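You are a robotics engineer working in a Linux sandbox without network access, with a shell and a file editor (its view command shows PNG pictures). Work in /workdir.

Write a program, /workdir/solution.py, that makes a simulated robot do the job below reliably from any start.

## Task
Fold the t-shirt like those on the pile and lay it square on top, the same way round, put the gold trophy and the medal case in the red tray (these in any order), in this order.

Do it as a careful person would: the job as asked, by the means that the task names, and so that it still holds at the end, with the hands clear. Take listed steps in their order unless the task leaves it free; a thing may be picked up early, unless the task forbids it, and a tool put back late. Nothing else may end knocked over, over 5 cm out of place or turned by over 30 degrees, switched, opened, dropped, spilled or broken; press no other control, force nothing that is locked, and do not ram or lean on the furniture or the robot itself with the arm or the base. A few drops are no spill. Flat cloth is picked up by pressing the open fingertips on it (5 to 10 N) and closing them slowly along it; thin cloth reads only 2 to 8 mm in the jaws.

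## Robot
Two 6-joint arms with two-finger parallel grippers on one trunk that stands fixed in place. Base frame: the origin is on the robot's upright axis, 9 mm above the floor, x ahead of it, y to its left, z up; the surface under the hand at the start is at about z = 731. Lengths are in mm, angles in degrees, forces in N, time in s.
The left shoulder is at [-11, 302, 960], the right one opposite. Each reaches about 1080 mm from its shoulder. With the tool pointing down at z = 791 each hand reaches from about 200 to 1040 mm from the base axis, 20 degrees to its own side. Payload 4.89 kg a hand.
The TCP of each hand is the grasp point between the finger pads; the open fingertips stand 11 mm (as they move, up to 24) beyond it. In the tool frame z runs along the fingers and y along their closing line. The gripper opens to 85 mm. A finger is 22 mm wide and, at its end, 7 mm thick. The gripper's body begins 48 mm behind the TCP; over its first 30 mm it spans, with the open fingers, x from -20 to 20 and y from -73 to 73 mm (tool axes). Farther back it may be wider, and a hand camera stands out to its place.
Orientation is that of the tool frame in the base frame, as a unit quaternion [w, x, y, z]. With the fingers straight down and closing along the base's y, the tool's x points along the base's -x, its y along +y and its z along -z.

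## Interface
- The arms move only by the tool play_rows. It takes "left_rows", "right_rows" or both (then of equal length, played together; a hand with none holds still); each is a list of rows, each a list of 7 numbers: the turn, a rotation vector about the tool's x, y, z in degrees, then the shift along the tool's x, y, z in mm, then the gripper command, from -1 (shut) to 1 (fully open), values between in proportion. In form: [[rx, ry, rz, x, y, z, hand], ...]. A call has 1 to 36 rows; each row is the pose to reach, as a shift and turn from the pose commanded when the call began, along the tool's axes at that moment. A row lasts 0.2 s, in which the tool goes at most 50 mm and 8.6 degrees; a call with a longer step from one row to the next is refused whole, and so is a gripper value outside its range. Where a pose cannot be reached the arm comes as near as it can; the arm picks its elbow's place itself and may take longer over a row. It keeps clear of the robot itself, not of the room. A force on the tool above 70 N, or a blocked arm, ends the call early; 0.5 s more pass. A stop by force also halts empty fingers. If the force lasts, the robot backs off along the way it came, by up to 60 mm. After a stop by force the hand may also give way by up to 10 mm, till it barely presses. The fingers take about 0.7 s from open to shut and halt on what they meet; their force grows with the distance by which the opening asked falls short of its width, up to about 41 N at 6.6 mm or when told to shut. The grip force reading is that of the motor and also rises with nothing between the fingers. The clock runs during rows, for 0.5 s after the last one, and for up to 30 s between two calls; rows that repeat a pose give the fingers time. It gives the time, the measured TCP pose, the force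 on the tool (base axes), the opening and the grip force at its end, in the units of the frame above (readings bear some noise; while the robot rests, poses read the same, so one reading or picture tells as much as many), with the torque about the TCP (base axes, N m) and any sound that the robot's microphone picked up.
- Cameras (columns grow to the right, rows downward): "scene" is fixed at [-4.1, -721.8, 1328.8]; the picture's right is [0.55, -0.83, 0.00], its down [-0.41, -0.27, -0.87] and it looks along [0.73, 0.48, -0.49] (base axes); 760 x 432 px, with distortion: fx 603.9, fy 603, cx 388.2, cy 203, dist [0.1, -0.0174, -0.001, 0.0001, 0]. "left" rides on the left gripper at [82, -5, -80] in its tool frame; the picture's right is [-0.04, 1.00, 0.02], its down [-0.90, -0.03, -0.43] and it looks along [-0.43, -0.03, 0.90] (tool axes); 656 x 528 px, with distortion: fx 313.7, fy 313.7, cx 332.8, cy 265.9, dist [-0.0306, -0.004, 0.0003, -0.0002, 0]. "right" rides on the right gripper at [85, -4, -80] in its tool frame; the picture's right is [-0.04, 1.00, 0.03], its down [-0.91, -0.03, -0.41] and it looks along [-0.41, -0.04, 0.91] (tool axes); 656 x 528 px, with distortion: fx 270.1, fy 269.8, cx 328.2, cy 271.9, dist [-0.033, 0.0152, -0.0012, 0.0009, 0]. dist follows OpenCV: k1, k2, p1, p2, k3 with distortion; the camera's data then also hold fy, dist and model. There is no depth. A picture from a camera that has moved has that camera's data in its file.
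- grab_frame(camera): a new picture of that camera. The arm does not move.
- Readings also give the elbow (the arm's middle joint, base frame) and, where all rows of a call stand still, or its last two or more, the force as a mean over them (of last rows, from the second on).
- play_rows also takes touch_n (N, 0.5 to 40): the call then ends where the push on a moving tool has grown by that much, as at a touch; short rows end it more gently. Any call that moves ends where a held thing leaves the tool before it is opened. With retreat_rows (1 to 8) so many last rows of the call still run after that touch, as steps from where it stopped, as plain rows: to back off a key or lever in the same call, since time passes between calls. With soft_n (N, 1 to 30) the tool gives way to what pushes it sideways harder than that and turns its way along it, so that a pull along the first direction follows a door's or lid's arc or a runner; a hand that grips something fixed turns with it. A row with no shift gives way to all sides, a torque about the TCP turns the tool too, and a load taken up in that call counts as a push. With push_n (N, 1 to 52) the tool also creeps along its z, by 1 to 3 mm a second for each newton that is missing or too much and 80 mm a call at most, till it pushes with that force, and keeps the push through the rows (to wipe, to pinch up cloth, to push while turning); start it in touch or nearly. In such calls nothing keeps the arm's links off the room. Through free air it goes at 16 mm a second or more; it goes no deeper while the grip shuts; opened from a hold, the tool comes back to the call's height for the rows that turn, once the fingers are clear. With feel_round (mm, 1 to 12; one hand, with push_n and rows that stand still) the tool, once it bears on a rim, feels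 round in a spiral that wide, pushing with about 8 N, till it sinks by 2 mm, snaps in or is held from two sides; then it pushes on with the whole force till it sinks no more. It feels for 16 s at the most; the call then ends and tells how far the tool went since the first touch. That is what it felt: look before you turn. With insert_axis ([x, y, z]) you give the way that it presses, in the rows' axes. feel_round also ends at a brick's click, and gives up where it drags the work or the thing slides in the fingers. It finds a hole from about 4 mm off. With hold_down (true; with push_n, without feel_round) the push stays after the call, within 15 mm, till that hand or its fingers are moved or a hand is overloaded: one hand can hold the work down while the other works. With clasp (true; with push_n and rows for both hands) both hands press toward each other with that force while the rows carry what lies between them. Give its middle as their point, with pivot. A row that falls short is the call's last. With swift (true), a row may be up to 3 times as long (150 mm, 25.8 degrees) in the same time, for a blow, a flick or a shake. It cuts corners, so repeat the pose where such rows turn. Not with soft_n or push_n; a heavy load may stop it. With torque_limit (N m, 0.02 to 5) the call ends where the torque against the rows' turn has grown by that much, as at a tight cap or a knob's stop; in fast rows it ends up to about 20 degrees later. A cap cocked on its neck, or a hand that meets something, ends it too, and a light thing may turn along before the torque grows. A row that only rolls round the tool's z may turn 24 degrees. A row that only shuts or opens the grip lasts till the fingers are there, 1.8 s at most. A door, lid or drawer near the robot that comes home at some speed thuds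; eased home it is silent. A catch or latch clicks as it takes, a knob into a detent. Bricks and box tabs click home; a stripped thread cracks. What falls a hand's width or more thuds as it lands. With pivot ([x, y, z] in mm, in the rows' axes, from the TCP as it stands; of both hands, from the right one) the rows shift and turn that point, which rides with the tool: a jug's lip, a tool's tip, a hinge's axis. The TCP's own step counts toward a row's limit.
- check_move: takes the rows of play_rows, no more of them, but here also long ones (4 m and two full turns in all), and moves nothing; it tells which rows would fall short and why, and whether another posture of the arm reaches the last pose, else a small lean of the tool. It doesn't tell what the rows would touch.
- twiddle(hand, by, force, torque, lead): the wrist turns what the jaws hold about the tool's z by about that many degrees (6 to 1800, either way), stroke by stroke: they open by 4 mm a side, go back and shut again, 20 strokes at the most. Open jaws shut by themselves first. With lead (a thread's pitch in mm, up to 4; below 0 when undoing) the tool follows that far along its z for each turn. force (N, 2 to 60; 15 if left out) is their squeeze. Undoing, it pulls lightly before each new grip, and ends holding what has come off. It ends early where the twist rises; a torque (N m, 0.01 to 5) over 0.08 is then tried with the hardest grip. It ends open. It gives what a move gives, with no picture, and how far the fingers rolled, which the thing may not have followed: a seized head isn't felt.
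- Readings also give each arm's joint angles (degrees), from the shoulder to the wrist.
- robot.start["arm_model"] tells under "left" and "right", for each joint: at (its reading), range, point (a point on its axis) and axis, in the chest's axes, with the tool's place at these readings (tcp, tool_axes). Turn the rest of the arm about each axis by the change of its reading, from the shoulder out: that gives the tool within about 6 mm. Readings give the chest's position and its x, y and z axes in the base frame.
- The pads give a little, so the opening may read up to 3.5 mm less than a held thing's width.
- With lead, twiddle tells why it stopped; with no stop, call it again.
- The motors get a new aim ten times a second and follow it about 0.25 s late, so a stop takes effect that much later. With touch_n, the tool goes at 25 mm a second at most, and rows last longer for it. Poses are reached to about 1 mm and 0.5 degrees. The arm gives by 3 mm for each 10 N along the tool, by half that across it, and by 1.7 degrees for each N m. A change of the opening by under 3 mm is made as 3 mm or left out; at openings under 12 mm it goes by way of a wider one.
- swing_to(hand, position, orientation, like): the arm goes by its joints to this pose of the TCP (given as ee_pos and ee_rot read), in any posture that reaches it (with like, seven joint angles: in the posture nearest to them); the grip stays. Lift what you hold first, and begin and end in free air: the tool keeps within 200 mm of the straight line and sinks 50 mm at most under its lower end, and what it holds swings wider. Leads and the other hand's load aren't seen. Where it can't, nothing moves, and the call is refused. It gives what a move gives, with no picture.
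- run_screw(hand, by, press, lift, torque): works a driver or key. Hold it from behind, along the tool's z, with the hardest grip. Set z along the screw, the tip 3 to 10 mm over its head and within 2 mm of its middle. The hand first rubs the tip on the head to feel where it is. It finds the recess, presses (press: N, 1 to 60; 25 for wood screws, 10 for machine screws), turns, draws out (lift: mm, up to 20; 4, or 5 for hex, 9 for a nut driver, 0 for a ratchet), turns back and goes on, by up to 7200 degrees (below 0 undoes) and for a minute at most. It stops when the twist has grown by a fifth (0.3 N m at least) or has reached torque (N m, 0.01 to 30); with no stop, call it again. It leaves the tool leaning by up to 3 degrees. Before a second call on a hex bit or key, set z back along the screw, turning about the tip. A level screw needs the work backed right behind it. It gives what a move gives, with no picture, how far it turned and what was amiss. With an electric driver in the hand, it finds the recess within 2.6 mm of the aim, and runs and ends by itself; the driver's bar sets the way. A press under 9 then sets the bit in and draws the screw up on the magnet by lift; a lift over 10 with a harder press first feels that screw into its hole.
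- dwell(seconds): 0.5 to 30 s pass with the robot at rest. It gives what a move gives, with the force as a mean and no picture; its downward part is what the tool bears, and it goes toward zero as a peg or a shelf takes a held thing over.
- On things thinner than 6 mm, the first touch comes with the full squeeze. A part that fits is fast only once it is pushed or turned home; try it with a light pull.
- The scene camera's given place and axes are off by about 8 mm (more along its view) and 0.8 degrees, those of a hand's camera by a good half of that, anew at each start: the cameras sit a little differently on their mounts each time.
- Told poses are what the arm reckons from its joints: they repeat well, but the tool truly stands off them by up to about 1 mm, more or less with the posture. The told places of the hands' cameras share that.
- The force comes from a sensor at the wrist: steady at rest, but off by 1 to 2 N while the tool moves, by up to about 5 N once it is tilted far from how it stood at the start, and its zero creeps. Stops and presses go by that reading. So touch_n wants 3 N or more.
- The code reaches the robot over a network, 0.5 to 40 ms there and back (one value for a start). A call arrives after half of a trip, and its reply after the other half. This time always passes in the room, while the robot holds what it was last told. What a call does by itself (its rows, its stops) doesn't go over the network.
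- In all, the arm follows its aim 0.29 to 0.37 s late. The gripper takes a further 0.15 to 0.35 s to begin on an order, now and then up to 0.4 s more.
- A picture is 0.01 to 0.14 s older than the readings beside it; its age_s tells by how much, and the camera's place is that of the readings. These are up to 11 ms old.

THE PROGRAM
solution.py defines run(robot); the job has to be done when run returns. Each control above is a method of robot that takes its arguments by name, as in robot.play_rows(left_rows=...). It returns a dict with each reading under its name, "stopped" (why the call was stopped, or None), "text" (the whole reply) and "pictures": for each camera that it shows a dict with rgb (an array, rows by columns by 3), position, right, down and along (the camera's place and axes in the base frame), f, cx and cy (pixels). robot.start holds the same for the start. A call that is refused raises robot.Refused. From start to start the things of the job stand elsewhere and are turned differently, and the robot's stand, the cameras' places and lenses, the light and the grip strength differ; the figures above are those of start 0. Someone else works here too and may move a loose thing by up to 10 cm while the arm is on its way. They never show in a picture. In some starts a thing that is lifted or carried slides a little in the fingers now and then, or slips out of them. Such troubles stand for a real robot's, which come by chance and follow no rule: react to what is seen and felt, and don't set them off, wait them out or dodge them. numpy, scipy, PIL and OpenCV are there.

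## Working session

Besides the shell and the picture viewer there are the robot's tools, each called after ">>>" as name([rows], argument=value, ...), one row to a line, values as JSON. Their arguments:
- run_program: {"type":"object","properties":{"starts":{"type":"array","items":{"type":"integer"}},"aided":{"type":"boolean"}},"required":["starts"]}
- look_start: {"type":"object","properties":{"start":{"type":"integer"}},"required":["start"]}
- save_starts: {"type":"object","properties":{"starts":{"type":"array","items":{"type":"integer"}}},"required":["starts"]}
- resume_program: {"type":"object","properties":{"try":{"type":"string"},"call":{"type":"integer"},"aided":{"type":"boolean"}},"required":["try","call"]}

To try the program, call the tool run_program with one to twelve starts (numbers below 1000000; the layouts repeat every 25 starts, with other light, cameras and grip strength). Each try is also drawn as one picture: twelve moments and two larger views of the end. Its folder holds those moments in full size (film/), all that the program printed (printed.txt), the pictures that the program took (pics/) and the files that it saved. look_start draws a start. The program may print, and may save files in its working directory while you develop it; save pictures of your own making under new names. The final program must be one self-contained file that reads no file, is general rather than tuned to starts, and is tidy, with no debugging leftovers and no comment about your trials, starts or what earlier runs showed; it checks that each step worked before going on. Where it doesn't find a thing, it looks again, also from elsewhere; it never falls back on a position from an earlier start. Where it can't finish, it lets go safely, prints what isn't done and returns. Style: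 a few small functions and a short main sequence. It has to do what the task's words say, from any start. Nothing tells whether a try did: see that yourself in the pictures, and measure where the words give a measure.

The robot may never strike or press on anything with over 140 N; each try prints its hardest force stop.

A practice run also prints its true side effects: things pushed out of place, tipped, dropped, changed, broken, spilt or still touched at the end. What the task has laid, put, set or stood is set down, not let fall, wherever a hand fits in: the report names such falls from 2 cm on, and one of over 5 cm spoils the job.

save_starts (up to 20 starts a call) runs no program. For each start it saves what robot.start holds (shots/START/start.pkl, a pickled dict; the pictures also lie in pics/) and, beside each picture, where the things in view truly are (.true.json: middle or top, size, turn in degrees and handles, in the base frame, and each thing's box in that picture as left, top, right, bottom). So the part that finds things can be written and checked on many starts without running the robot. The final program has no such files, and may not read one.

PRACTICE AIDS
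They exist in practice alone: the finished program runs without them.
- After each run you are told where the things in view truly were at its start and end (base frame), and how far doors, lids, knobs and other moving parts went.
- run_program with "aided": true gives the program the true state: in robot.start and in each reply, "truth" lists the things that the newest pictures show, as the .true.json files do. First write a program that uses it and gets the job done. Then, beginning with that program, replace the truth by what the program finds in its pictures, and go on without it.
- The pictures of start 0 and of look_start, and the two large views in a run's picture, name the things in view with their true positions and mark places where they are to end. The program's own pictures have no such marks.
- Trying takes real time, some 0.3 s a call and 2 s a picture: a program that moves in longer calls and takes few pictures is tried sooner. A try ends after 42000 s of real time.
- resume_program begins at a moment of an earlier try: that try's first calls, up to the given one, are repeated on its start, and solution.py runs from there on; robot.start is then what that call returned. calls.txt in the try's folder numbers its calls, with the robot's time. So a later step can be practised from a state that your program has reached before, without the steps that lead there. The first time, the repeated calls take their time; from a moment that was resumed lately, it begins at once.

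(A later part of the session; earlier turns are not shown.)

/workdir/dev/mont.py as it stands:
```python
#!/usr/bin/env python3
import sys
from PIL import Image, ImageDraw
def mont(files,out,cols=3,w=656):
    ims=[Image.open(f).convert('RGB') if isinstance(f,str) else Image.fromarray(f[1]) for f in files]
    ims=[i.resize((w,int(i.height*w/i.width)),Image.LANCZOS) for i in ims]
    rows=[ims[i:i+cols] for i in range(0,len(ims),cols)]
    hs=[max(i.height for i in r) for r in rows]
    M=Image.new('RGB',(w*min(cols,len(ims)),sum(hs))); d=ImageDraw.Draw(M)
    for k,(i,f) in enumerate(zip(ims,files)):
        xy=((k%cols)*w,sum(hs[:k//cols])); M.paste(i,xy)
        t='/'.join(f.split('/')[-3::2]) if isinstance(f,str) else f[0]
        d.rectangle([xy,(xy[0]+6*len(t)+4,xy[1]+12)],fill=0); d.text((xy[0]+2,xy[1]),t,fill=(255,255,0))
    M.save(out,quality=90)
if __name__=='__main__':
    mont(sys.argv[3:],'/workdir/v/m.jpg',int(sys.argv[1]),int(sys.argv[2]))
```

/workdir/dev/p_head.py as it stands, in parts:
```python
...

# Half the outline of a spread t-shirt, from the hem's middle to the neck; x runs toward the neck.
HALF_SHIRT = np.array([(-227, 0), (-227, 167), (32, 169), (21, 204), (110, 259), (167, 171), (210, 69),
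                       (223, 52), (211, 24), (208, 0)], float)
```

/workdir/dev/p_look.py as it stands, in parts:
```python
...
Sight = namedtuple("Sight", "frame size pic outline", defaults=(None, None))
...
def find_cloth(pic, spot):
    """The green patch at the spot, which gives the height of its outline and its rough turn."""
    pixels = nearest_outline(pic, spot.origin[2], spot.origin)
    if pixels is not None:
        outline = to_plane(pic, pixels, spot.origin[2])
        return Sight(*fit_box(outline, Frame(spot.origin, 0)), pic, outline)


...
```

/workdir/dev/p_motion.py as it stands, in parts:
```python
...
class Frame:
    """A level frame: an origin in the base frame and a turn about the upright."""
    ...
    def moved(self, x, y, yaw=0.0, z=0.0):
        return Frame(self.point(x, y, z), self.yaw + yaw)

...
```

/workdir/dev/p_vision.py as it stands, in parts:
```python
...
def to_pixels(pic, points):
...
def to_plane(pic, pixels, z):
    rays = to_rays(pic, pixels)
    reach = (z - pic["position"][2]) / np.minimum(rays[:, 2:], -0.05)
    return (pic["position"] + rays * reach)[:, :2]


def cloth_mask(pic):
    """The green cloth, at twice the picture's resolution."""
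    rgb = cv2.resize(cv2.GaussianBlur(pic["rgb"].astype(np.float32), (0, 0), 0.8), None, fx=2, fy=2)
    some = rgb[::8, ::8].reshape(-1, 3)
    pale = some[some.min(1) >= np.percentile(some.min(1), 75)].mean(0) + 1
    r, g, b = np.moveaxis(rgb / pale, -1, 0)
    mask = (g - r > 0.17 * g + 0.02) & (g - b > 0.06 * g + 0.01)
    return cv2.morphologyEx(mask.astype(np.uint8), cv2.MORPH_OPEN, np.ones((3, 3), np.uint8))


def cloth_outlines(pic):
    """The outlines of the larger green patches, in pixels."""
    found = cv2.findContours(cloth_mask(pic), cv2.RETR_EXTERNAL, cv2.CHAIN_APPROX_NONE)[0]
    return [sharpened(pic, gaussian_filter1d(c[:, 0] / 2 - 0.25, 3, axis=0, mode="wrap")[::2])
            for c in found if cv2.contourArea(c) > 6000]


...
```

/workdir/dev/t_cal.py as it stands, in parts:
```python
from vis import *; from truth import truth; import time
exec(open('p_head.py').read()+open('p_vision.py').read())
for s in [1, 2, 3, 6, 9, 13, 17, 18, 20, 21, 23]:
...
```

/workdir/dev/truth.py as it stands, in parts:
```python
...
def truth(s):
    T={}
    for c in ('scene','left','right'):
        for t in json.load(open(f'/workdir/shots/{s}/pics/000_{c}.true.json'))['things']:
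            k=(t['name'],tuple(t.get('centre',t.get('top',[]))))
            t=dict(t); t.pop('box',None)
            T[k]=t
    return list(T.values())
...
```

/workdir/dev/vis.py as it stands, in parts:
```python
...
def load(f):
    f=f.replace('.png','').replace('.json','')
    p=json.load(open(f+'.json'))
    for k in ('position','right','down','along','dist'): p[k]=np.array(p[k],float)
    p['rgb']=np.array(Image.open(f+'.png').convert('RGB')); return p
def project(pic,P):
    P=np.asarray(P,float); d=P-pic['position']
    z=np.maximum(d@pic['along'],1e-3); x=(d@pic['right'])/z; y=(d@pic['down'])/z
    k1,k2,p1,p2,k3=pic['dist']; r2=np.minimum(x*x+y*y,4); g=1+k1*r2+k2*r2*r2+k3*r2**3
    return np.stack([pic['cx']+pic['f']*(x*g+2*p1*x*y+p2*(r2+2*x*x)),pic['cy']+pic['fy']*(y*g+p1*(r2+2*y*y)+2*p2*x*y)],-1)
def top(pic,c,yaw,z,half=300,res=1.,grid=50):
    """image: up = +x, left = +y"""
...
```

View /workdir/v/m.jpg

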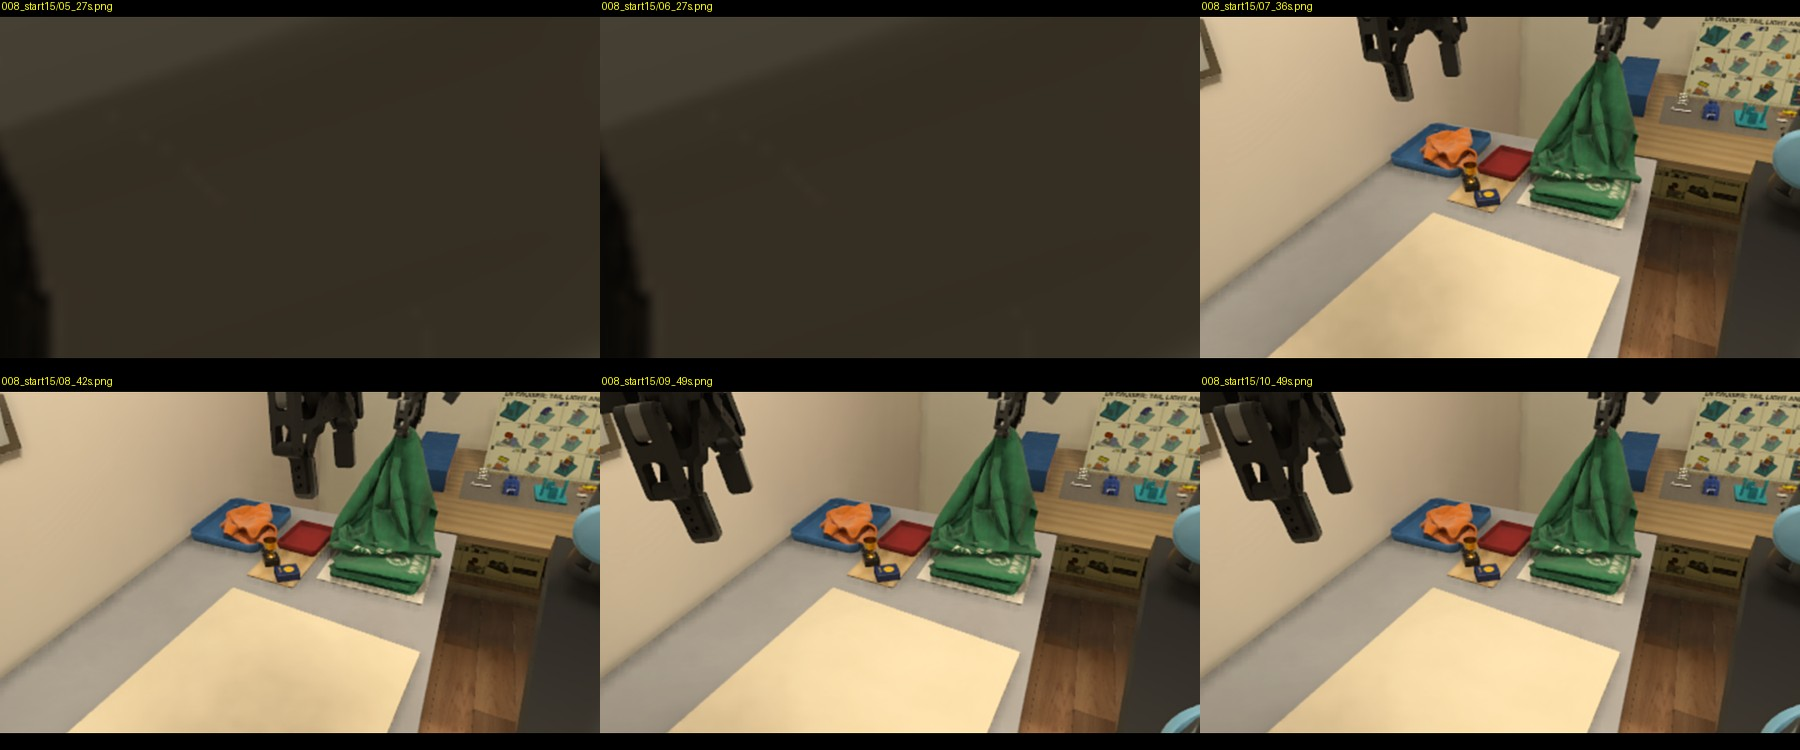

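```bash
cd /workdir && grep -rh "passed its limit" runs/005_*/*.txt | cut -c1-220; grep -h "push_n=9" runs/007_start{2,6}/log.txt | cut -c1-100; sed -n '24,40p' runs/008_start7/log.txt | cut -c1-130; grep '^#3[0-5]' runs/008_start5/log.txt | cut -c1-130;  grep '^#5[3-6]' runs/008_start12/log.txt | cut -c1-130; python3 - <<'E'
import sys; sys.path.insert(0,'dev')
from vis import *; from truth import truth
sys.path.insert(0,'.'); import solution as S
out=[]
for s in (0,4,5,12,22,7,8,11,14,16,24):
    T=truth(s); b=[t for t in T if t['name']=='cream folding board'][0]; z=b['foot_top_z'][1]
    fs=[f for f in sorted(glob.glob(f'runs/008_start{s}/pics/*_left.png')) if int(f[-12:-9])>30 and 340<load(f)['position'][2]-z<440]
    for f in (fs[0],fs[-1]):
        p=load(f); c=S.find_cloth(p,S.Frame([*b['centre'][:2],z+12],0)).frame.origin
        out.append((f'{s} '+f[-12:-9],top(p,c,b['yaw']+90,z+12,150,.5)))
mont(out,'v/m.jpg',8,240)
E
```

```text
#22 move t=27.9 real=31 l:[521.9, 244.9, 825.1] F[0.3, 0.9, 0.0] o0.0 g37.0 r:[461.4, -180.4, 767.6] F[0.6, -0.2, 0.1] o7.6 g0.0 stopped in row 10 (right hand): the force on the tool passed its limit at 70 N (the reading
#19 move t=24.1 real=28 l:[347.3, 356.2, 767.8] F[-3.5, -2.1, 12.3] o7.2 g0.1 r:[347.3, -74.7, 788.2] F[0.0, -0.4, 0.3] o0.0 g35.2 stopped in row 11 (left hand): the force on the tool passed its limit at 71 N (the readin
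#14 t=23.9/63 push_n=9 hold_down=True r[502.7 156.  778.3] F11.9 o30.4
#14 t=24.8/70 push_n=9 hold_down=True r[768.3 113.1 773.7] F12.0 o30.0
#21 t=39.2/186 push_n=9 hold_down=True r[768.4 118.2 773.7] F10.1 o30.0
#28 t=52.4/249 push_n=9 hold_down=True r[547.4 128.4 773.2] F12.3 o30.8
#21 t=35.6/111 push_n=7.0 l[ 625.3 -215.4  791.9] F6.0 o42.0 r[330.1 -85.8 778.6] F7.3 o42.4
#22 t=38.1/182 push_n=7.0 l[ 627.8 -193.8  784.2] F1.0 o0.0 r[333.2 -66.1 781. ] F6.5 o2.9
#23 t=43.0/296 l[672.  104.9 870.7] F0.1 o22.0 r[353.   72.  867.4] F0.8 o22.4
#24 t=46.4/298 l[ 555.8   41.5 1182.8] F0.3 o84.8 r[ 519.  -400.8 1028.4] F0.4 o84.8
#25 grab_frame left 780.0 [[329, 33, 765], [352, 239, 756], [709, 272, 756], [595, -202, 756]]
fit [-0.7  2.6] 0.17169993909410763 1.000232331489371 0.9259259259259259
#26 t=51.0/304 l[696.1 265.  800.7] F0.3 o41.6 r[373.5 228.4 798.1] F0.1 o41.6
#27 t=51.9/312 l[695.3 263.7 785.1] F0.6 o41.6 r[374.8 229.6 785.7] F0.4 o41.6
#28 t=53.8/353 push_n=7.0 l[695.2 264.1 778.9] F7.1 o42.0 r[375.4 229.8 778.7] F7.5 o42.0
#29 t=56.2/425 push_n=7.0 l[693.1 244.2 781. ] F6.0 o3.2 r[372.3 210.3 780.7] F5.8 o2.9
#30 t=61.1/540 l[645.3 -56.  870.2] F0.4 o22.0 r[352.   69.8 869.5] F-1.4 o21.6
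#31 t=64.5/543 l[ 553.3   38.7 1185.4] F0.1 o85.2 r[ 521.  -400.2 1027.6] F-0.1 o85.2
#32 grab_frame left 780.0 [[329, 33, 765], [341, 118, 773], [656, -31, 767], [598, -201, 756]]
strip [-10.2 -29.9] -0.4197822874667363 [447.8 249.5]
#33 t=68.3/546 l[747.7  50.2 804.8] F1.0 o49.7 r[723.9 -92.9 804.8] F0.3 o50.4
#34 t=69.2/550 l[747.   49.1 789.4] F0.7 o49.7 r[723.8 -93.9 789.3] F0.4 o50.4
#35 t=71.0/582 push_n=7.0 l[747.1  48.8 779.1] F7.9 o50.4 r[724.  -93.6 777.1] F10.3 o50.8
#30 t=58.9/416 l[566.  513.  909.3] F-0.5 o42.0 r[301.8 330.1 899.7] F0.1 o41.2 !! left hand out of reach, approached as far as th
#31 t=60.1/423 l[565.9 528.1 784.4] F-0.5 o42.0 r[297.5 349.7 784.1] F0.8 o41.2
#32 t=61.9/459 push_n=7.0 l[566.  528.2 776.4] F6.0 o42.0 r[297.9 349.7 777.2] F6.6 o41.2
#33 t=65.1/538 push_n=7.0 l[573.5 507.8 778.3] F12.1 o2.5 r[305.1 329.9 778.9] F7.0 o2.0
#34 t=69.9/633 l[670.5 221.5 866.9] F0.1 o22.4 r[350.5 197.3 867.7] F1.2 o22.1
#35 t=73.9/636 l[ 544.8  262.9 1184.4] F-1.0 o85.1 r[ 520.5 -399.4 1030.8] F0.9 o85.1
#53 t=115.2/1230 push_n=7.0 l[381.7 262.4 774.8] F2.4 o56.1 r[395.  119.  773.8] F3.6 o55.7
#54 t=117.2/1281 push_n=7.0 l[382.3 262.7 772.7] F6.5 o56.3 r[395.2 119.4 773. ] F6.6 o56.1
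#55 t=119.6/1348 push_n=7.0 l[409.5 264.5 777.2] F8.9 o4.0 r[422.6 122.8 777.3] F7.4 o0.4
#56 t=120.9/1381 l[422.  266.6 861.4] F-0.6 o4.0 r[434.8 121.7 860.1] F-0.6 o0.0 !! stopped in row 4 (right hand): the held thing 
```

View /workdir/v/m.jpg

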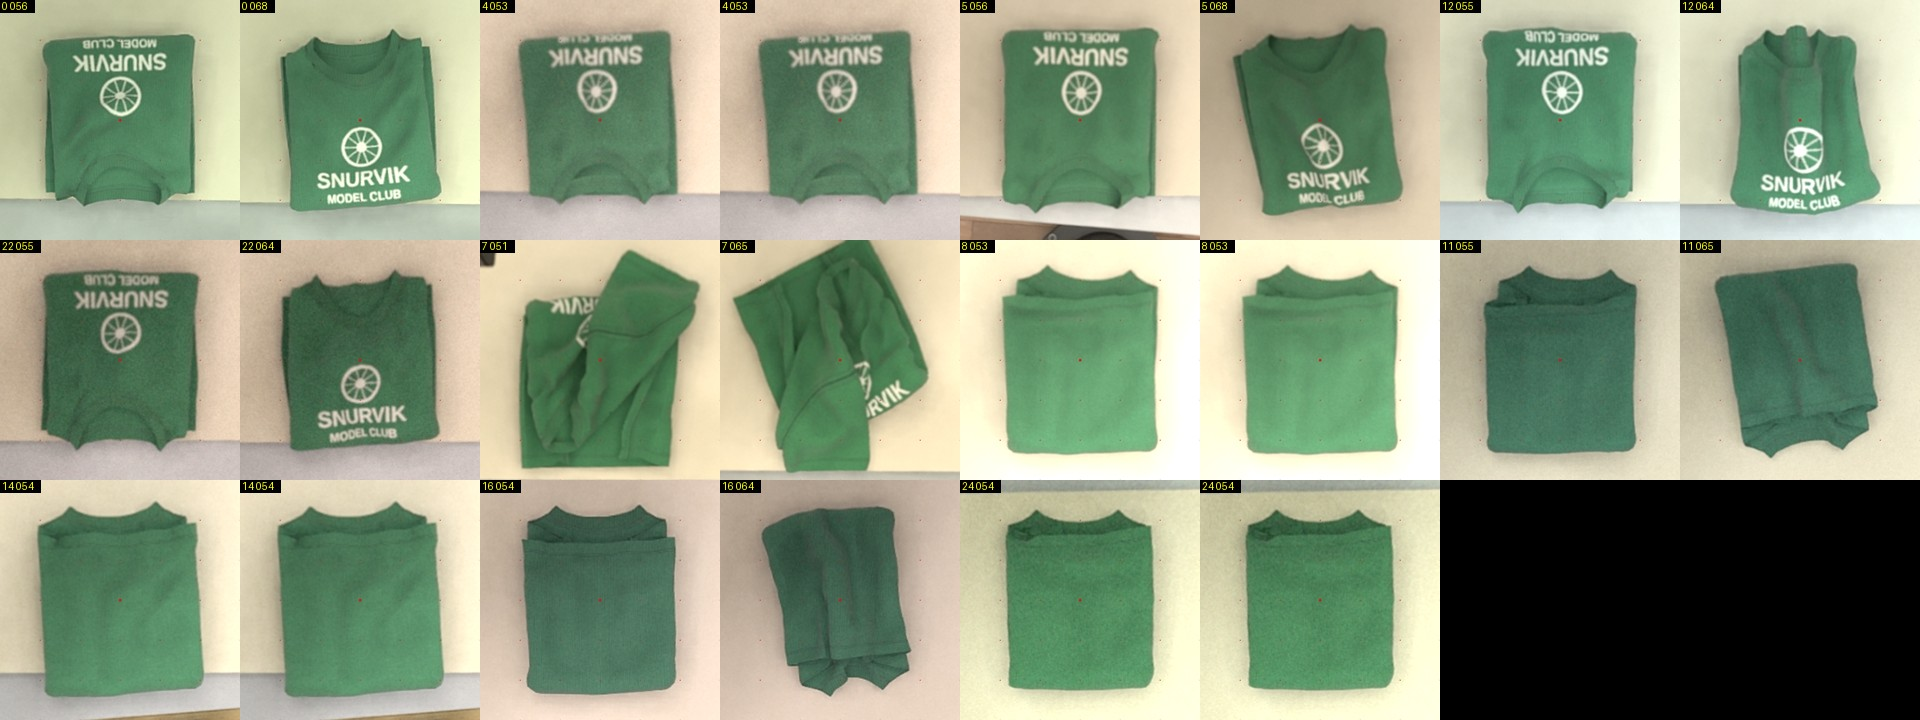

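```bash
cd /workdir
python3 - <<'E'
import sys; sys.path.insert(0,'dev')
from vis import *; from truth import truth
out=[]
for s in (1,2,3,6,9,13,17,18,20,21,23):
    T=truth(s); g=lambda n:[t for t in T if t['name']==n][0]
    fs=sorted(glob.glob(f'runs/005_start{s}/pics/*_right.png'))
    for n,ks in (('gold trophy',(2,3,4,5)),('medal case',(2,3,4,5))):
        t=g(n)
        for k in ks:
            p=load(fs[k]); u,v=project(p,t['centre']); im=cv2.getRectSubPix(p['rgb'],(110,110),(float(u),float(v)))
            out.append((f'{s}.{k}',im))
mont(out,'v/m.jpg',16,120)
for s in range(25):
    T=truth(s); g=lambda n:[t for t in T if t['name']==n][0]; z=g('cream folding board')['foot_top_z'][1]
    print(s,*[(np.int32(g(n)['size']).tolist(),int(g(n)['foot_top_z'][0]-z),g(n)['tilt']) for n in ('gold trophy','medal case','red tray')],end=' ;' if s%2==0 else '\n')
E
```

```text
0 ([41, 41, 70], 0, 0) ([43, 55, 21], 0, 0) ([138, 102, 24], 0, 0) ;1 ([40, 40, 67], 0, 0) ([46, 59, 19], 0, 0) ([138, 105, 22], 0, 0)
2 ([37, 37, 72], 0, 0) ([48, 61, 21], 0, 0) ([133, 103, 21], 0, 0) ;3 ([35, 35, 65], 0, 0) ([47, 60, 22], -6, 6) ([143, 103, 23], 0, 0)
4 ([39, 39, 64], -1, 0) ([46, 58, 21], -1, 0) ([137, 112, 23], -1, 0) ;5 ([40, 40, 67], 0, 0) ([43, 55, 20], 0, 0) ([139, 112, 22], 0, 0)
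6 ([36, 36, 70], 0, 0) ([44, 56, 19], 0, 0) ([147, 106, 23], 0, 0) ;7 ([39, 39, 71], 0, 0) ([41, 52, 21], 0, 0) ([136, 118, 22], 0, 0)
8 ([38, 38, 72], 1, 0) ([43, 55, 21], 1, 0) ([137, 102, 21], 1, 0) ;9 ([38, 38, 68], -1, 0) ([43, 55, 21], -1, 1) ([146, 105, 23], -1, 0)
10 ([37, 37, 69], 0, 0) ([41, 53, 20], 0, 0) ([147, 113, 23], 0, 0) ;11 ([36, 36, 74], -1, 0) ([41, 52, 22], -1, 0) ([147, 116, 20], -1, 0)
12 ([39, 39, 65], 0, 0) ([48, 61, 19], 0, 0) ([137, 113, 23], 0, 0) ;13 ([41, 41, 64], 0, 0) ([44, 56, 19], 0, 0) ([151, 104, 23], 0, 0)
14 ([38, 38, 72], 1, 0) ([43, 54, 20], 1, 0) ([149, 113, 21], 1, 0) ;15 ([38, 38, 65], -1, 0) ([44, 56, 20], -1, 0) ([143, 111, 22], -1, 0)
16 ([37, 37, 64], 0, 0) ([44, 55, 21], 0, 0) ([149, 104, 23], 0, 0) ;17 ([38, 38, 73], 0, 0) ([45, 58, 19], 0, 0) ([138, 104, 22], 0, 0)
18 ([40, 40, 64], -1, 0) ([43, 54, 22], -1, 0) ([138, 118, 21], -1, 0) ;19 ([40, 40, 64], 0, 0) ([41, 52, 21], 0, 0) ([145, 104, 22], 0, 0)
20 ([37, 37, 63], 0, 0) ([46, 58, 22], 0, 0) ([144, 111, 21], -1, 0) ;21 ([36, 36, 68], 0, 0) ([42, 53, 21], 0, 0) ([137, 112, 20], 0, 0)
22 ([39, 39, 67], 0, 0) ([47, 60, 21], 0, 0) ([151, 102, 22], 0, 0) ;23 ([39, 39, 73], 0, 0) ([41, 52, 21], 0, 0) ([148, 112, 22], 0, 0)
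24 ([36, 36, 67], 1, 0) ([44, 56, 19], 1, 0) ([132, 105, 23], 1, 0) ;
```

View /workdir/v/m.jpg

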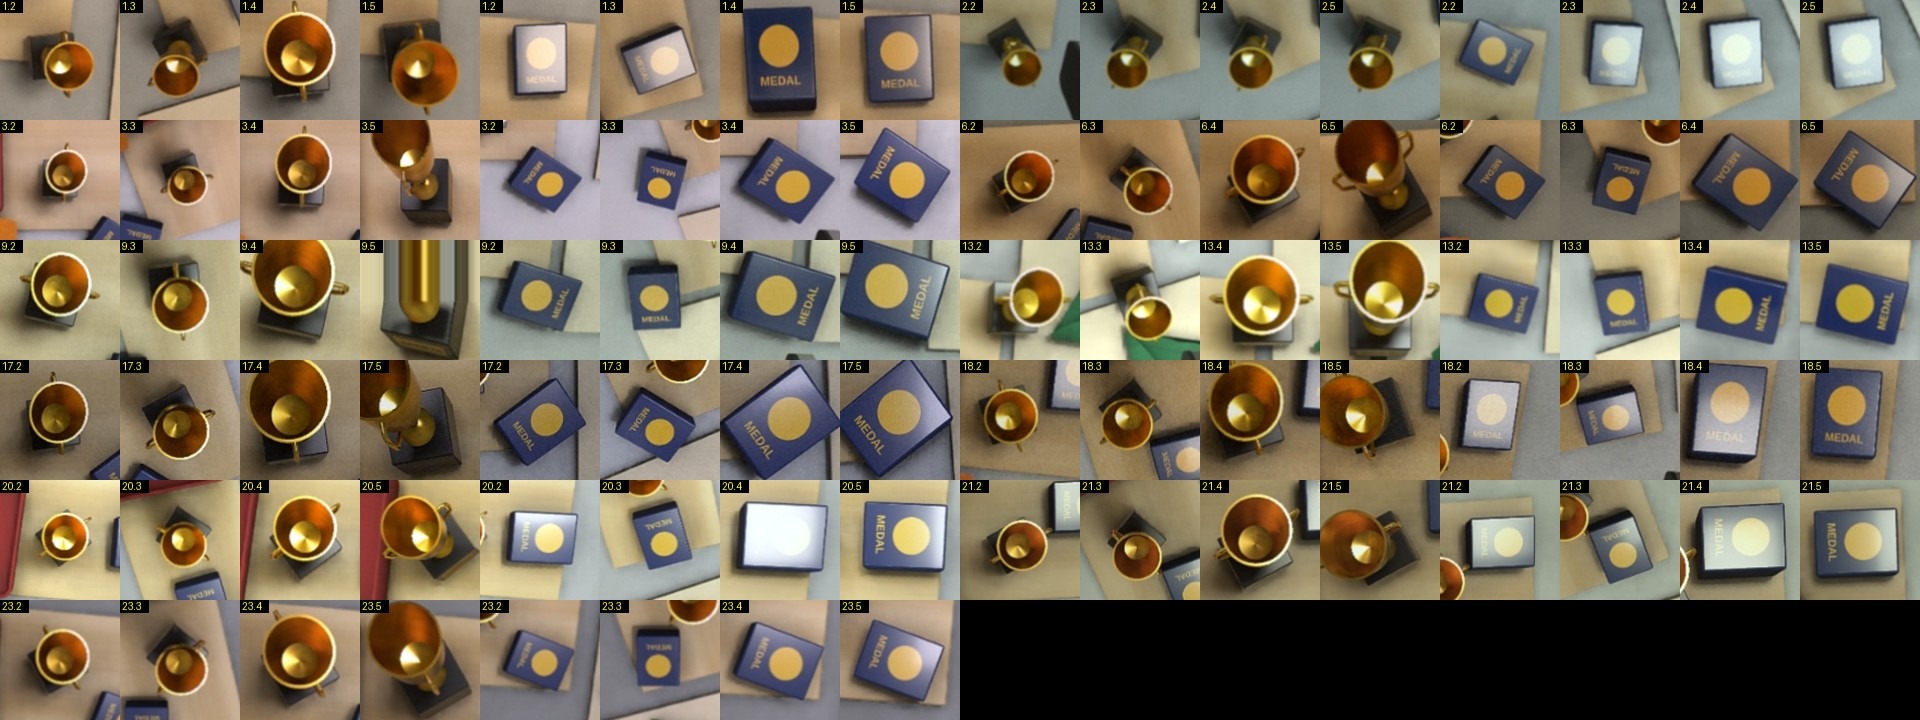

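```bash
cd /workdir/dev && python3 - <<'E'
s=open('p_vision.py').read()
a=s.index('def cloth_mask'); b=s.index('def cloth_outlines')
s=s[:a]+'''def balanced(pic):
    """The picture's colours as shares of those of its palest parts."""
    rgb = cv2.GaussianBlur(pic["rgb"].astype(np.float32), (0, 0), 0.8)
    some = rgb[::4, ::4].reshape(-1, 3)
    return rgb / (some[some.min(1) >= np.percentile(some.min(1), 75)].mean(0) + 1)


def top_view(pic, frame, half):
    """Red, green and blue on the frame's plane, a pixel for a millimetre; columns run along x, rows along y."""
    y, x = np.mgrid[-half:half + 1, -half:half + 1]
    spots = frame.origin + np.stack([x, y, 0 * x], -1) @ frame.turn.as_matrix().T
    return cv2.split(cv2.remap(balanced(pic), np.float32(to_pixels(pic, spots)), None, cv2.INTER_LINEAR))


def cloth_mask(pic):
    """The green cloth, at twice the picture's resolution."""
    r, g, b = cv2.split(cv2.resize(balanced(pic), None, fx=2, fy=2))
    mask = (g - r > 0.17 * g + 0.02) & (g - b > 0.06 * g + 0.01)
    return cv2.morphologyEx(mask.astype(np.uint8), cv2.MORPH_OPEN, np.ones((3, 3), np.uint8))


'''+s[b:]
open('p_vision.py','w').write(s)
E
cat > p_find.py <<'E'

# ---------------------------------------------------------------- finding the prizes and the tray

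def find_oblong(pic, spot, colour, height, smallest, largest):
    """The oblong of this colour, height and size that stands near the spot; its frame's x runs along it."""
    mask = cv2.morphologyEx(np.uint8(colour(*cv2.split(balanced(pic)))), cv2.MORPH_OPEN, np.ones((3, 3), np.uint8))
    patches = cv2.findContours(mask, cv2.RETR_EXTERNAL, cv2.CHAIN_APPROX_SIMPLE)[0]
    for patch in sorted((p for p in patches if cv2.contourArea(p) > 250), key=cv2.contourArea, reverse=True):
        foot, top = (cv2.convexHull(np.float32(to_plane(pic, patch, spot.origin[2] + z))) for z in (0, height))
        area, both = cv2.intersectConvexConvex(foot, top)
        if area < 500:
            continue
        middle, size, yaw = cv2.minAreaRect(both)
        if size[0] < size[1]:
            size, yaw = size[::-1], yaw + 90
        if area > 0.88 * np.prod(size) and np.array_equal(np.clip(size, smallest, largest), size):
            return Sight(Frame([*middle, spot.origin[2]], yaw), np.array(size) / 2)


def find_tray(pic, spot):
    def red(r, g, b):
        return (r > 1.7 * g + 0.03) & (b - g > -0.12 * r)
    return find_oblong(pic, spot, red, 21, (115, 85), (170, 135))


def find_case(pic, spot):
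    def navy(r, g, b):
        return (b > 0.69 * (r + g) + 0.01) & (g < 1.6 * r + 0.02)
    return find_oblong(pic, spot, navy, 20, (46, 35), (70, 55))


def find_trophy(pic, spot):
    """The cup as a round, deep gold and glinting patch; its frame's x runs through the handles."""
    r, g, b = top_view(pic, spot.moved(0, 0, z=TROPHY), 220)
    gold = np.float32((b < 0.42 * r - 0.01) & (g > b + 0.1 * r) & (g < 1.15 * r))
    radius = np.hypot(*np.mgrid[-32:33, -32:33])
    disc, ring = (np.float32(m) / m.sum() for m in (radius < 18, abs(radius - 26) < 4))
    mean = cv2.filter2D(g, -1, disc)
    glints = cv2.filter2D(g * g, -1, disc) > 1.08 * mean ** 2
    _, score, _, place = cv2.minMaxLoc(cv2.filter2D(gold, -1, disc - ring) * glints)
    if score < 0.5:
        return None
    turns = np.radians(np.arange(0, 360, 3))
    reach = np.arange(10, 40, 0.5)
    rays = map_coordinates(gold, [place[1] + np.outer(np.sin(turns), reach), place[0] + np.outer(np.cos(turns), reach)], order=1)
    rim = reach[np.flatnonzero(rays.mean(0) > 0.5)[-1]]
    outside = rays[:, (reach > rim + 3) & (reach < rim + 11)].mean(1)
    spikes = gaussian_filter1d(outside, 1.2, mode="wrap") - gaussian_filter1d(outside, 5, mode="wrap")
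    return Sight(spot.moved(place[0] - 220, place[1] - 220, 3 * spikes.reshape(2, -1).sum(0).argmax()), np.array([rim, rim]), score, spikes.reshape(2, -1).sum(0).max())
E
cat > t_prize.py <<'E'
import sys; from vis import *; from truth import truth
TROPHY=68
exec(''.join(open(f'/workdir/dev/p_{n}.py').read() for n in ('head','motion','vision','shape','look','find')))
name,fn,H={'t':('gold trophy',find_trophy,68),'c':('medal case',find_case,20),'r':('red tray',find_tray,20)}[sys.argv[1]]
for s in (1,2,3,6,9,13,17,18,20,21,23):
    T=truth(s); g=lambda n:[t for t in T if t['name']==n][0]; z=g('cream folding board')['foot_top_z'][1]; t=g(name)
    line=f'{s:2d}'
    for f in sorted(glob.glob(f'/workdir/runs/005_start{s}/pics/*_right.png'))[1:6]:
        p=load(f); o=fn(p,Frame([*g('small prize board')['centre'][:2],z],0))
        d=np.array(t['centre'])-p['position']; ob=np.degrees(np.arctan2(np.hypot(*d[:2]),p['position'][2]-z-H))
        if o is None: line+=f' |{ob:3.0f}° none'+' '*18; continue
        e=o.frame.origin[:2]-t['centre'][:2]; a=(o.frame.yaw-t['yaw']-(90 if sys.argv[1]=='c' else 0)+90)%180-90
        ds=2*o.size-sorted(t['size'][:2])[::-1]
        line+=f' |{ob:3.0f}° {e[0]:3.0f},{e[1]:3.0f} a{a:3.0f} '+(f'{ds[0]:2.0f} {o.pic:.2f} {o.outline:.1f}' if sys.argv[1]=='t' and o.pic else f's{ds[0]:3.0f},{ds[1]:3.0f} ')
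    print(line)
E
for k in t c r; do python3 t_prize.py $k; done
```

```text
 1 | 48°  -8, -7 a  3 -4 0.84 0.2 | 21°  -1, -3 a 60 -5 0.88 0.2 | 30°  -1, -5 a 63 -3 0.78 0.3 | 12°   2, -2 a  0 -6 0.86 0.2 | 21°  -2, -3 a  3 -4 0.93 0.3
 2 | 46°  -8, -7 a -8 -3 0.77 0.3 | 29°  -8, -6 a  1 -3 0.75 0.3 | 27°   3, -8 a 22 -3 0.77 0.3 | 25°   2, -8 a  7 -3 0.79 0.2 | 25°   1, -8 a 25 -3 0.79 0.2
 3 | 41°  -2,  4 a  3 -1 0.78 0.3 | 10°   0,  0 a  0 -7 0.72 0.2 | 15°  -3, -3 a  3 -5 0.75 0.0 | 14°   0,  0 a  0 -2 0.78 0.1 | 37°  -2,  0 a 21 -1 0.78 0.3
 6 | 38°  -4,  1 a 60  3 0.82 0.3 | 11°   4,  0 a -6 -4 0.74 0.2 | 17°   1, -1 a -3 -4 0.77 0.2 | 13°   3,  0 a -3 -3 0.85 0.3 | 33°   6,  5 a 87  1 0.78 0.3
 9 | 39°  -3, -3 a-79 -1 0.86 0.3 |  9°  -4, -4 a -1 -6 0.85 0.3 | 15°   2, -6 a -1 -4 0.92 0.3 | 14°  -5, -3 a  5 -3 0.91 0.1 | 39°  81,-65 a-19 -4 0.63 0.4
13 | 39°  65,-188 a 20  4 0.51 0.5 | 23°   5, -1 a  8 -9 0.77 0.3 | 29°   0,  3 a 14 -7 0.72 0.3 | 14°   5,  0 a -7 -7 0.79 0.1 | 27°   6,  0 a 77 -8 0.72 0.2
17 | 38°  11, -3 a 27  1 0.84 0.3 |  8°  -2, -4 a  0 -3 0.95 0.5 | 14°   4,  0 a  0 -2 0.98 0.3 | 14°  -4, -5 a  0 -1 0.98 0.4 | 33°  -8, -9 a 48  3 0.82 0.3
18 | 40°  -7, -9 a-33 -4 0.86 0.3 |  6°  -1,-11 a  0 -3 0.92 0.2 | 16°   7, -7 a  3 -3 0.92 0.3 | 13°   0, -9 a  0 -4 0.91 0.4 | 18°  -2, -6 a  6 -3 0.91 0.2
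20 | 37° -20,  7 a 60  0 0.81 0.2 |  2°   1,  0 a  0 -6 0.68 0.0 | 13°  -3, -4 a -6 -5 0.76 0.1 | 13°   4,  1 a  0 -7 0.67 0.2 | 29°   5, 10 a-66 -3 0.82 0.1
21 | 40°   8, -3 a 76  1 0.84 0.3 |  7°   5, -5 a -2 -2 0.83 0.1 | 15°   5,  1 a -5 -2 0.84 0.2 | 15°   3, -5 a -5 -2 0.85 0.2 | 18°   3, -5 a -8 -1 0.89 0.2
23 | 38°  -3, -1 a-32 -3 0.83 0.2 |  8°   2, -2 a  1 -4 0.90 0.1 | 14°   2,  0 a -2 -6 0.90 0.2 | 12°   1, -1 a  1 -4 0.91 0.1 | 27°   2,  1 a -5 -3 0.87 0.2
 1 | 33°  -2, -3 a -1 s -9, -7  | 14° none                   | 18° none                   | 31°  -1,  1 a -1 s-10, -3  | 10° none                  
 2 | 31°  -7, -7 a  0 s -7, -7  | 12° none                   | 19° none                   | 18° none                   | 18° none                  
 3 | 45°   5,  5 a  4 s -2, -6  | 19°   1,  3 a  1 s -2, -1  | 26°  -1,  0 a  1 s -2, -1  | 19°   1,  3 a  1 s -1, -0  | 11°   1,  0 a -1 s -0, -3 
 6 | 41° none                   | 18°   3,  2 a  1 s -5, -2  | 25°   1,  2 a -1 s -8, -3  | 16°   2,  1 a -0 s -4, -1  | 10° none                  
 9 | 44°  -0, -2 a -1 s -6, -5  | 20°  -3, -2 a  1 s -3, -3  | 29°   3, -3 a -0 s -5, -3  | 19°  -2, -1 a  0 s -2, -1  | 11° none                  
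13 | 41° none                   | 12°   3,  2 a  1 s -3, -4  | 21°  -0,  4 a  0 s -6, -5  | 17°   4,  2 a -0 s -2, -4  |  7°   4,  2 a -0 s -2, -2 
17 | 41° none                   | 18° none                   | 25°   8,  2 a  0 s  1, -2  | 17°   2, -2 a -0 s  2,  1  | 11°  -0, -5 a -0 s  2,  1 
18 | 32°  -2,-10 a -0 s -6, -5  | 17° none                   | 23° none                   | 24° none                   | 10° none                  
20 | 35°  -8,  2 a -1 s -6, -9  | 17° none                   | 25°  -3, -1 a  0 s -9, -5  | 20° none                   | 10° none                  
21 | 34°  11,  0 a  0 s -3, -5  | 19° none                   | 23° none                   | 25° none                   | 11° none                  
23 | 41° none                   | 16°   2, -2 a  0 s -5, -4  | 26° none                   | 15°   2, -2 a  0 s -5, -4  |  6° none                  
 1 | 37°  -3,  1 a -1 s -9, -4  | 22°  -0,  1 a -0 s -5, -3  | 16°   0,  1 a -0 s -2, -2  | 44° none                   | 36°  -1,  1 a -0 s -6, -3 
 2 | 35°  -5, -8 a  0 s -5, -5  | 21°  -7, -8 a  0 s -2, -1  | 16°   5,-10 a  0 s -0, -0  | 19°   3,-10 a  0 s -1, -0  | 19°   3,-10 a  0 s -1, -0 
 3 | 36° none                   | 22°  -2, -1 a  0 s  1,  2  | 16°  -3, -3 a -0 s  3,  3  | 33°  -2, -3 a -0 s  2,  4  | 47°  -1, -6 a  2 s  4,-11 
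 6 | 37° none                   | 21°   1,  4 a -1 s -4, -2  | 15°  -1,  3 a -0 s -2, -1  | 33°   1,  4 a -1 s -5, -2  | 45°   1,  5 a -1 s -6, -4 
 9 | 36° none                   | 26°  -6, -8 a  0 s  2,  3  | 19° none                   | 38°  -6,  3 a  0 s-22,  3  | 51° none                  
13 | 35°   6,  8 a -1 s-18, -4  | 27°   4,  1 a -0 s -3, -1  | 21° none                   | 48° none                   | 46° none                  
17 | 33°   9, -9 a -0 s  4,  1  | 21°  -1, -9 a -1 s  4,  4  | 14° none                   | 32°  -2,-12 a -1 s  5,  5  | 44°  -3, -5 a -1 s-17,  5 
18 | 36°   0, -8 a  0 s -2, -3  | 19°   0, -9 a  1 s -2, -1  | 13°   9, -3 a  0 s -3, -1  | 30°   1, -9 a  1 s -3, -1  | 39°   0, -9 a  1 s -3, -1 
20 | 35° none                   | 21°   1,  8 a -0 s -9, -5  | 13°  -2,  5 a -1 s -7, -5  | 31°   2,  9 a -0 s-12, -6  | 43°   4, 16 a -0 s-21, -6 
21 | 37° none                   | 19°   5, -5 a  0 s  1,  1  | 14°   4,  1 a  1 s  1,  1  | 31°   4, -6 a  0 s  0,  2  | 40°   5, -2 a -0 s-13,  2 
23 | 36°  -3,  1 a  0 s -5, -6  | 21°   1,  2 a  0 s -5, -3  | 14°   1,  2 a  0 s -3, -3  | 32°   1,  3 a  0 s -7, -4  | 41°   1, 12 a  1 s-26, -4 
```

```bash
cd /workdir/dev && python3 - <<'E'
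s=open('p_find.py').read()
a=s.index('def find_trophy')
s=s[:a]+'''def find_trophy(pic, spot):
    """The cup as a round patch of deep, glinting gold; its frame's x runs through the handles."""
    r, g, b = top_view(pic, spot.moved(0, 0, z=TROPHY), 220)
    gold = np.float32((b < 0.42 * r - 0.01) & (g > b + 0.1 * r) & (g < 1.15 * r))
    radius = np.hypot(*np.mgrid[-32:33, -32:33])
    disc, ring = (np.float32(area) / area.sum() for area in (radius < 17, abs(radius - 24) < 5))
    glints = cv2.filter2D(g * g, -1, disc) > 1.08 * cv2.filter2D(g, -1, disc) ** 2
    _, score, _, (column, row) = cv2.minMaxLoc(cv2.filter2D(gold, -1, disc - ring) * glints)
    if score > 0.58:
        spokes = np.outer(np.exp(1j * np.radians(np.arange(0, 360, 3))), np.arange(22, 27))
        around = np.stack([map_coordinates(c, [row + spokes.imag, column + spokes.real], order=1) for c in (r - b, b)])
        spikes = abs(around - median_filter(around, (1, 15, 1), mode="wrap")).sum((0, 2))
        handles = gaussian_filter1d(spikes, 2, mode="wrap").reshape(2, -1).prod(0).argmax()
        return Sight(spot.moved(column - 220, row - 220, 3 * handles), np.array([19.0, 19.0]))
'''
open('p_find.py','w').write(s)
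s=open('p_head.py').read().replace('map_coordinates','map_coordinates, median_filter').replace('''

# Half the''','''
TROPHY = 68.0                    # about how tall the trophy is

# Half the''')
open('p_head.py','w').write(s)
E
python3 t_prize.py t | sed 's/s *-*[0-9]*, *-*[0-9]* //g'; cd ..; python3 dev/mont.py 4 400 $(for s in 9 13 17; do ls runs/005_start$s/pics/*_right.png | sed -n 4p; done) $(ls runs/005_start13/pics/*_right.png | sed -n 2p)
```

```text
 1 | 48°  -8, -7 a  6  | 21°  -1, -4 a  0  | 30°  -1, -4 a  0  | 12°   1, -2 a  0  | 21°  -3, -3 a  0 
 2 | 46°  -7, -7 a-11  | 29°  -7, -5 a -5  | 27°   4, -7 a -5  | 25°   2, -7 a -5  | 25°   2, -7 a -5 
 3 | 41°  -2,  3 a  6  | 10°   0,  0 a  3  | 15°  -2, -2 a  0  | 14°  -1,  0 a  0  | 37°  -3,  0 a  6 
 6 | 38°  -1,  0 a -9  | 11°   3,  0 a  0  | 17°   1, -1 a  0  | 13°   2,  0 a -3  | 33°   3,  4 a-60 
 9 | 39°  -3, -3 a -1  |  9°  -5, -3 a  2  | 15°   2, -5 a -1  | 14°  -4, -3 a -1  | 39°  81,-66 a-34 
13 | 39° none                   | 23°   5,  1 a-19  | 29°   1,  3 a  2  | 14°   5,  0 a -1  | 27°   5,  0 a -1 
17 | 38°  14, -3 a  0  |  8°  -1, -4 a  0  | 14°   4,  0 a  0  | 14°  -5, -5 a  0  | 33° -11,-11 a-12 
18 | 40°  -7, -9 a  3  |  6°  -1,-11 a  0  | 16°   7, -7 a  0  | 13°   0, -9 a  0  | 18°  -2, -6 a  3 
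20 | 37° -16,  6 a 48  |  2°   0,  1 a -3  | 13°  -3, -3 a-48  | 13°   3,  1 a -9  | 29°   4, 10 a 81 
21 | 40°  10, -2 a  1  |  7°   5, -4 a  1  | 15°   5,  2 a  4  | 15°   2, -4 a  1  | 18°   3, -5 a -2 
23 | 38°  -2,  0 a 88  |  8°   1, -1 a  1  | 14°   1,  0 a  4  | 12°   2, -1 a  1  | 27°   2,  1 a  1 
```

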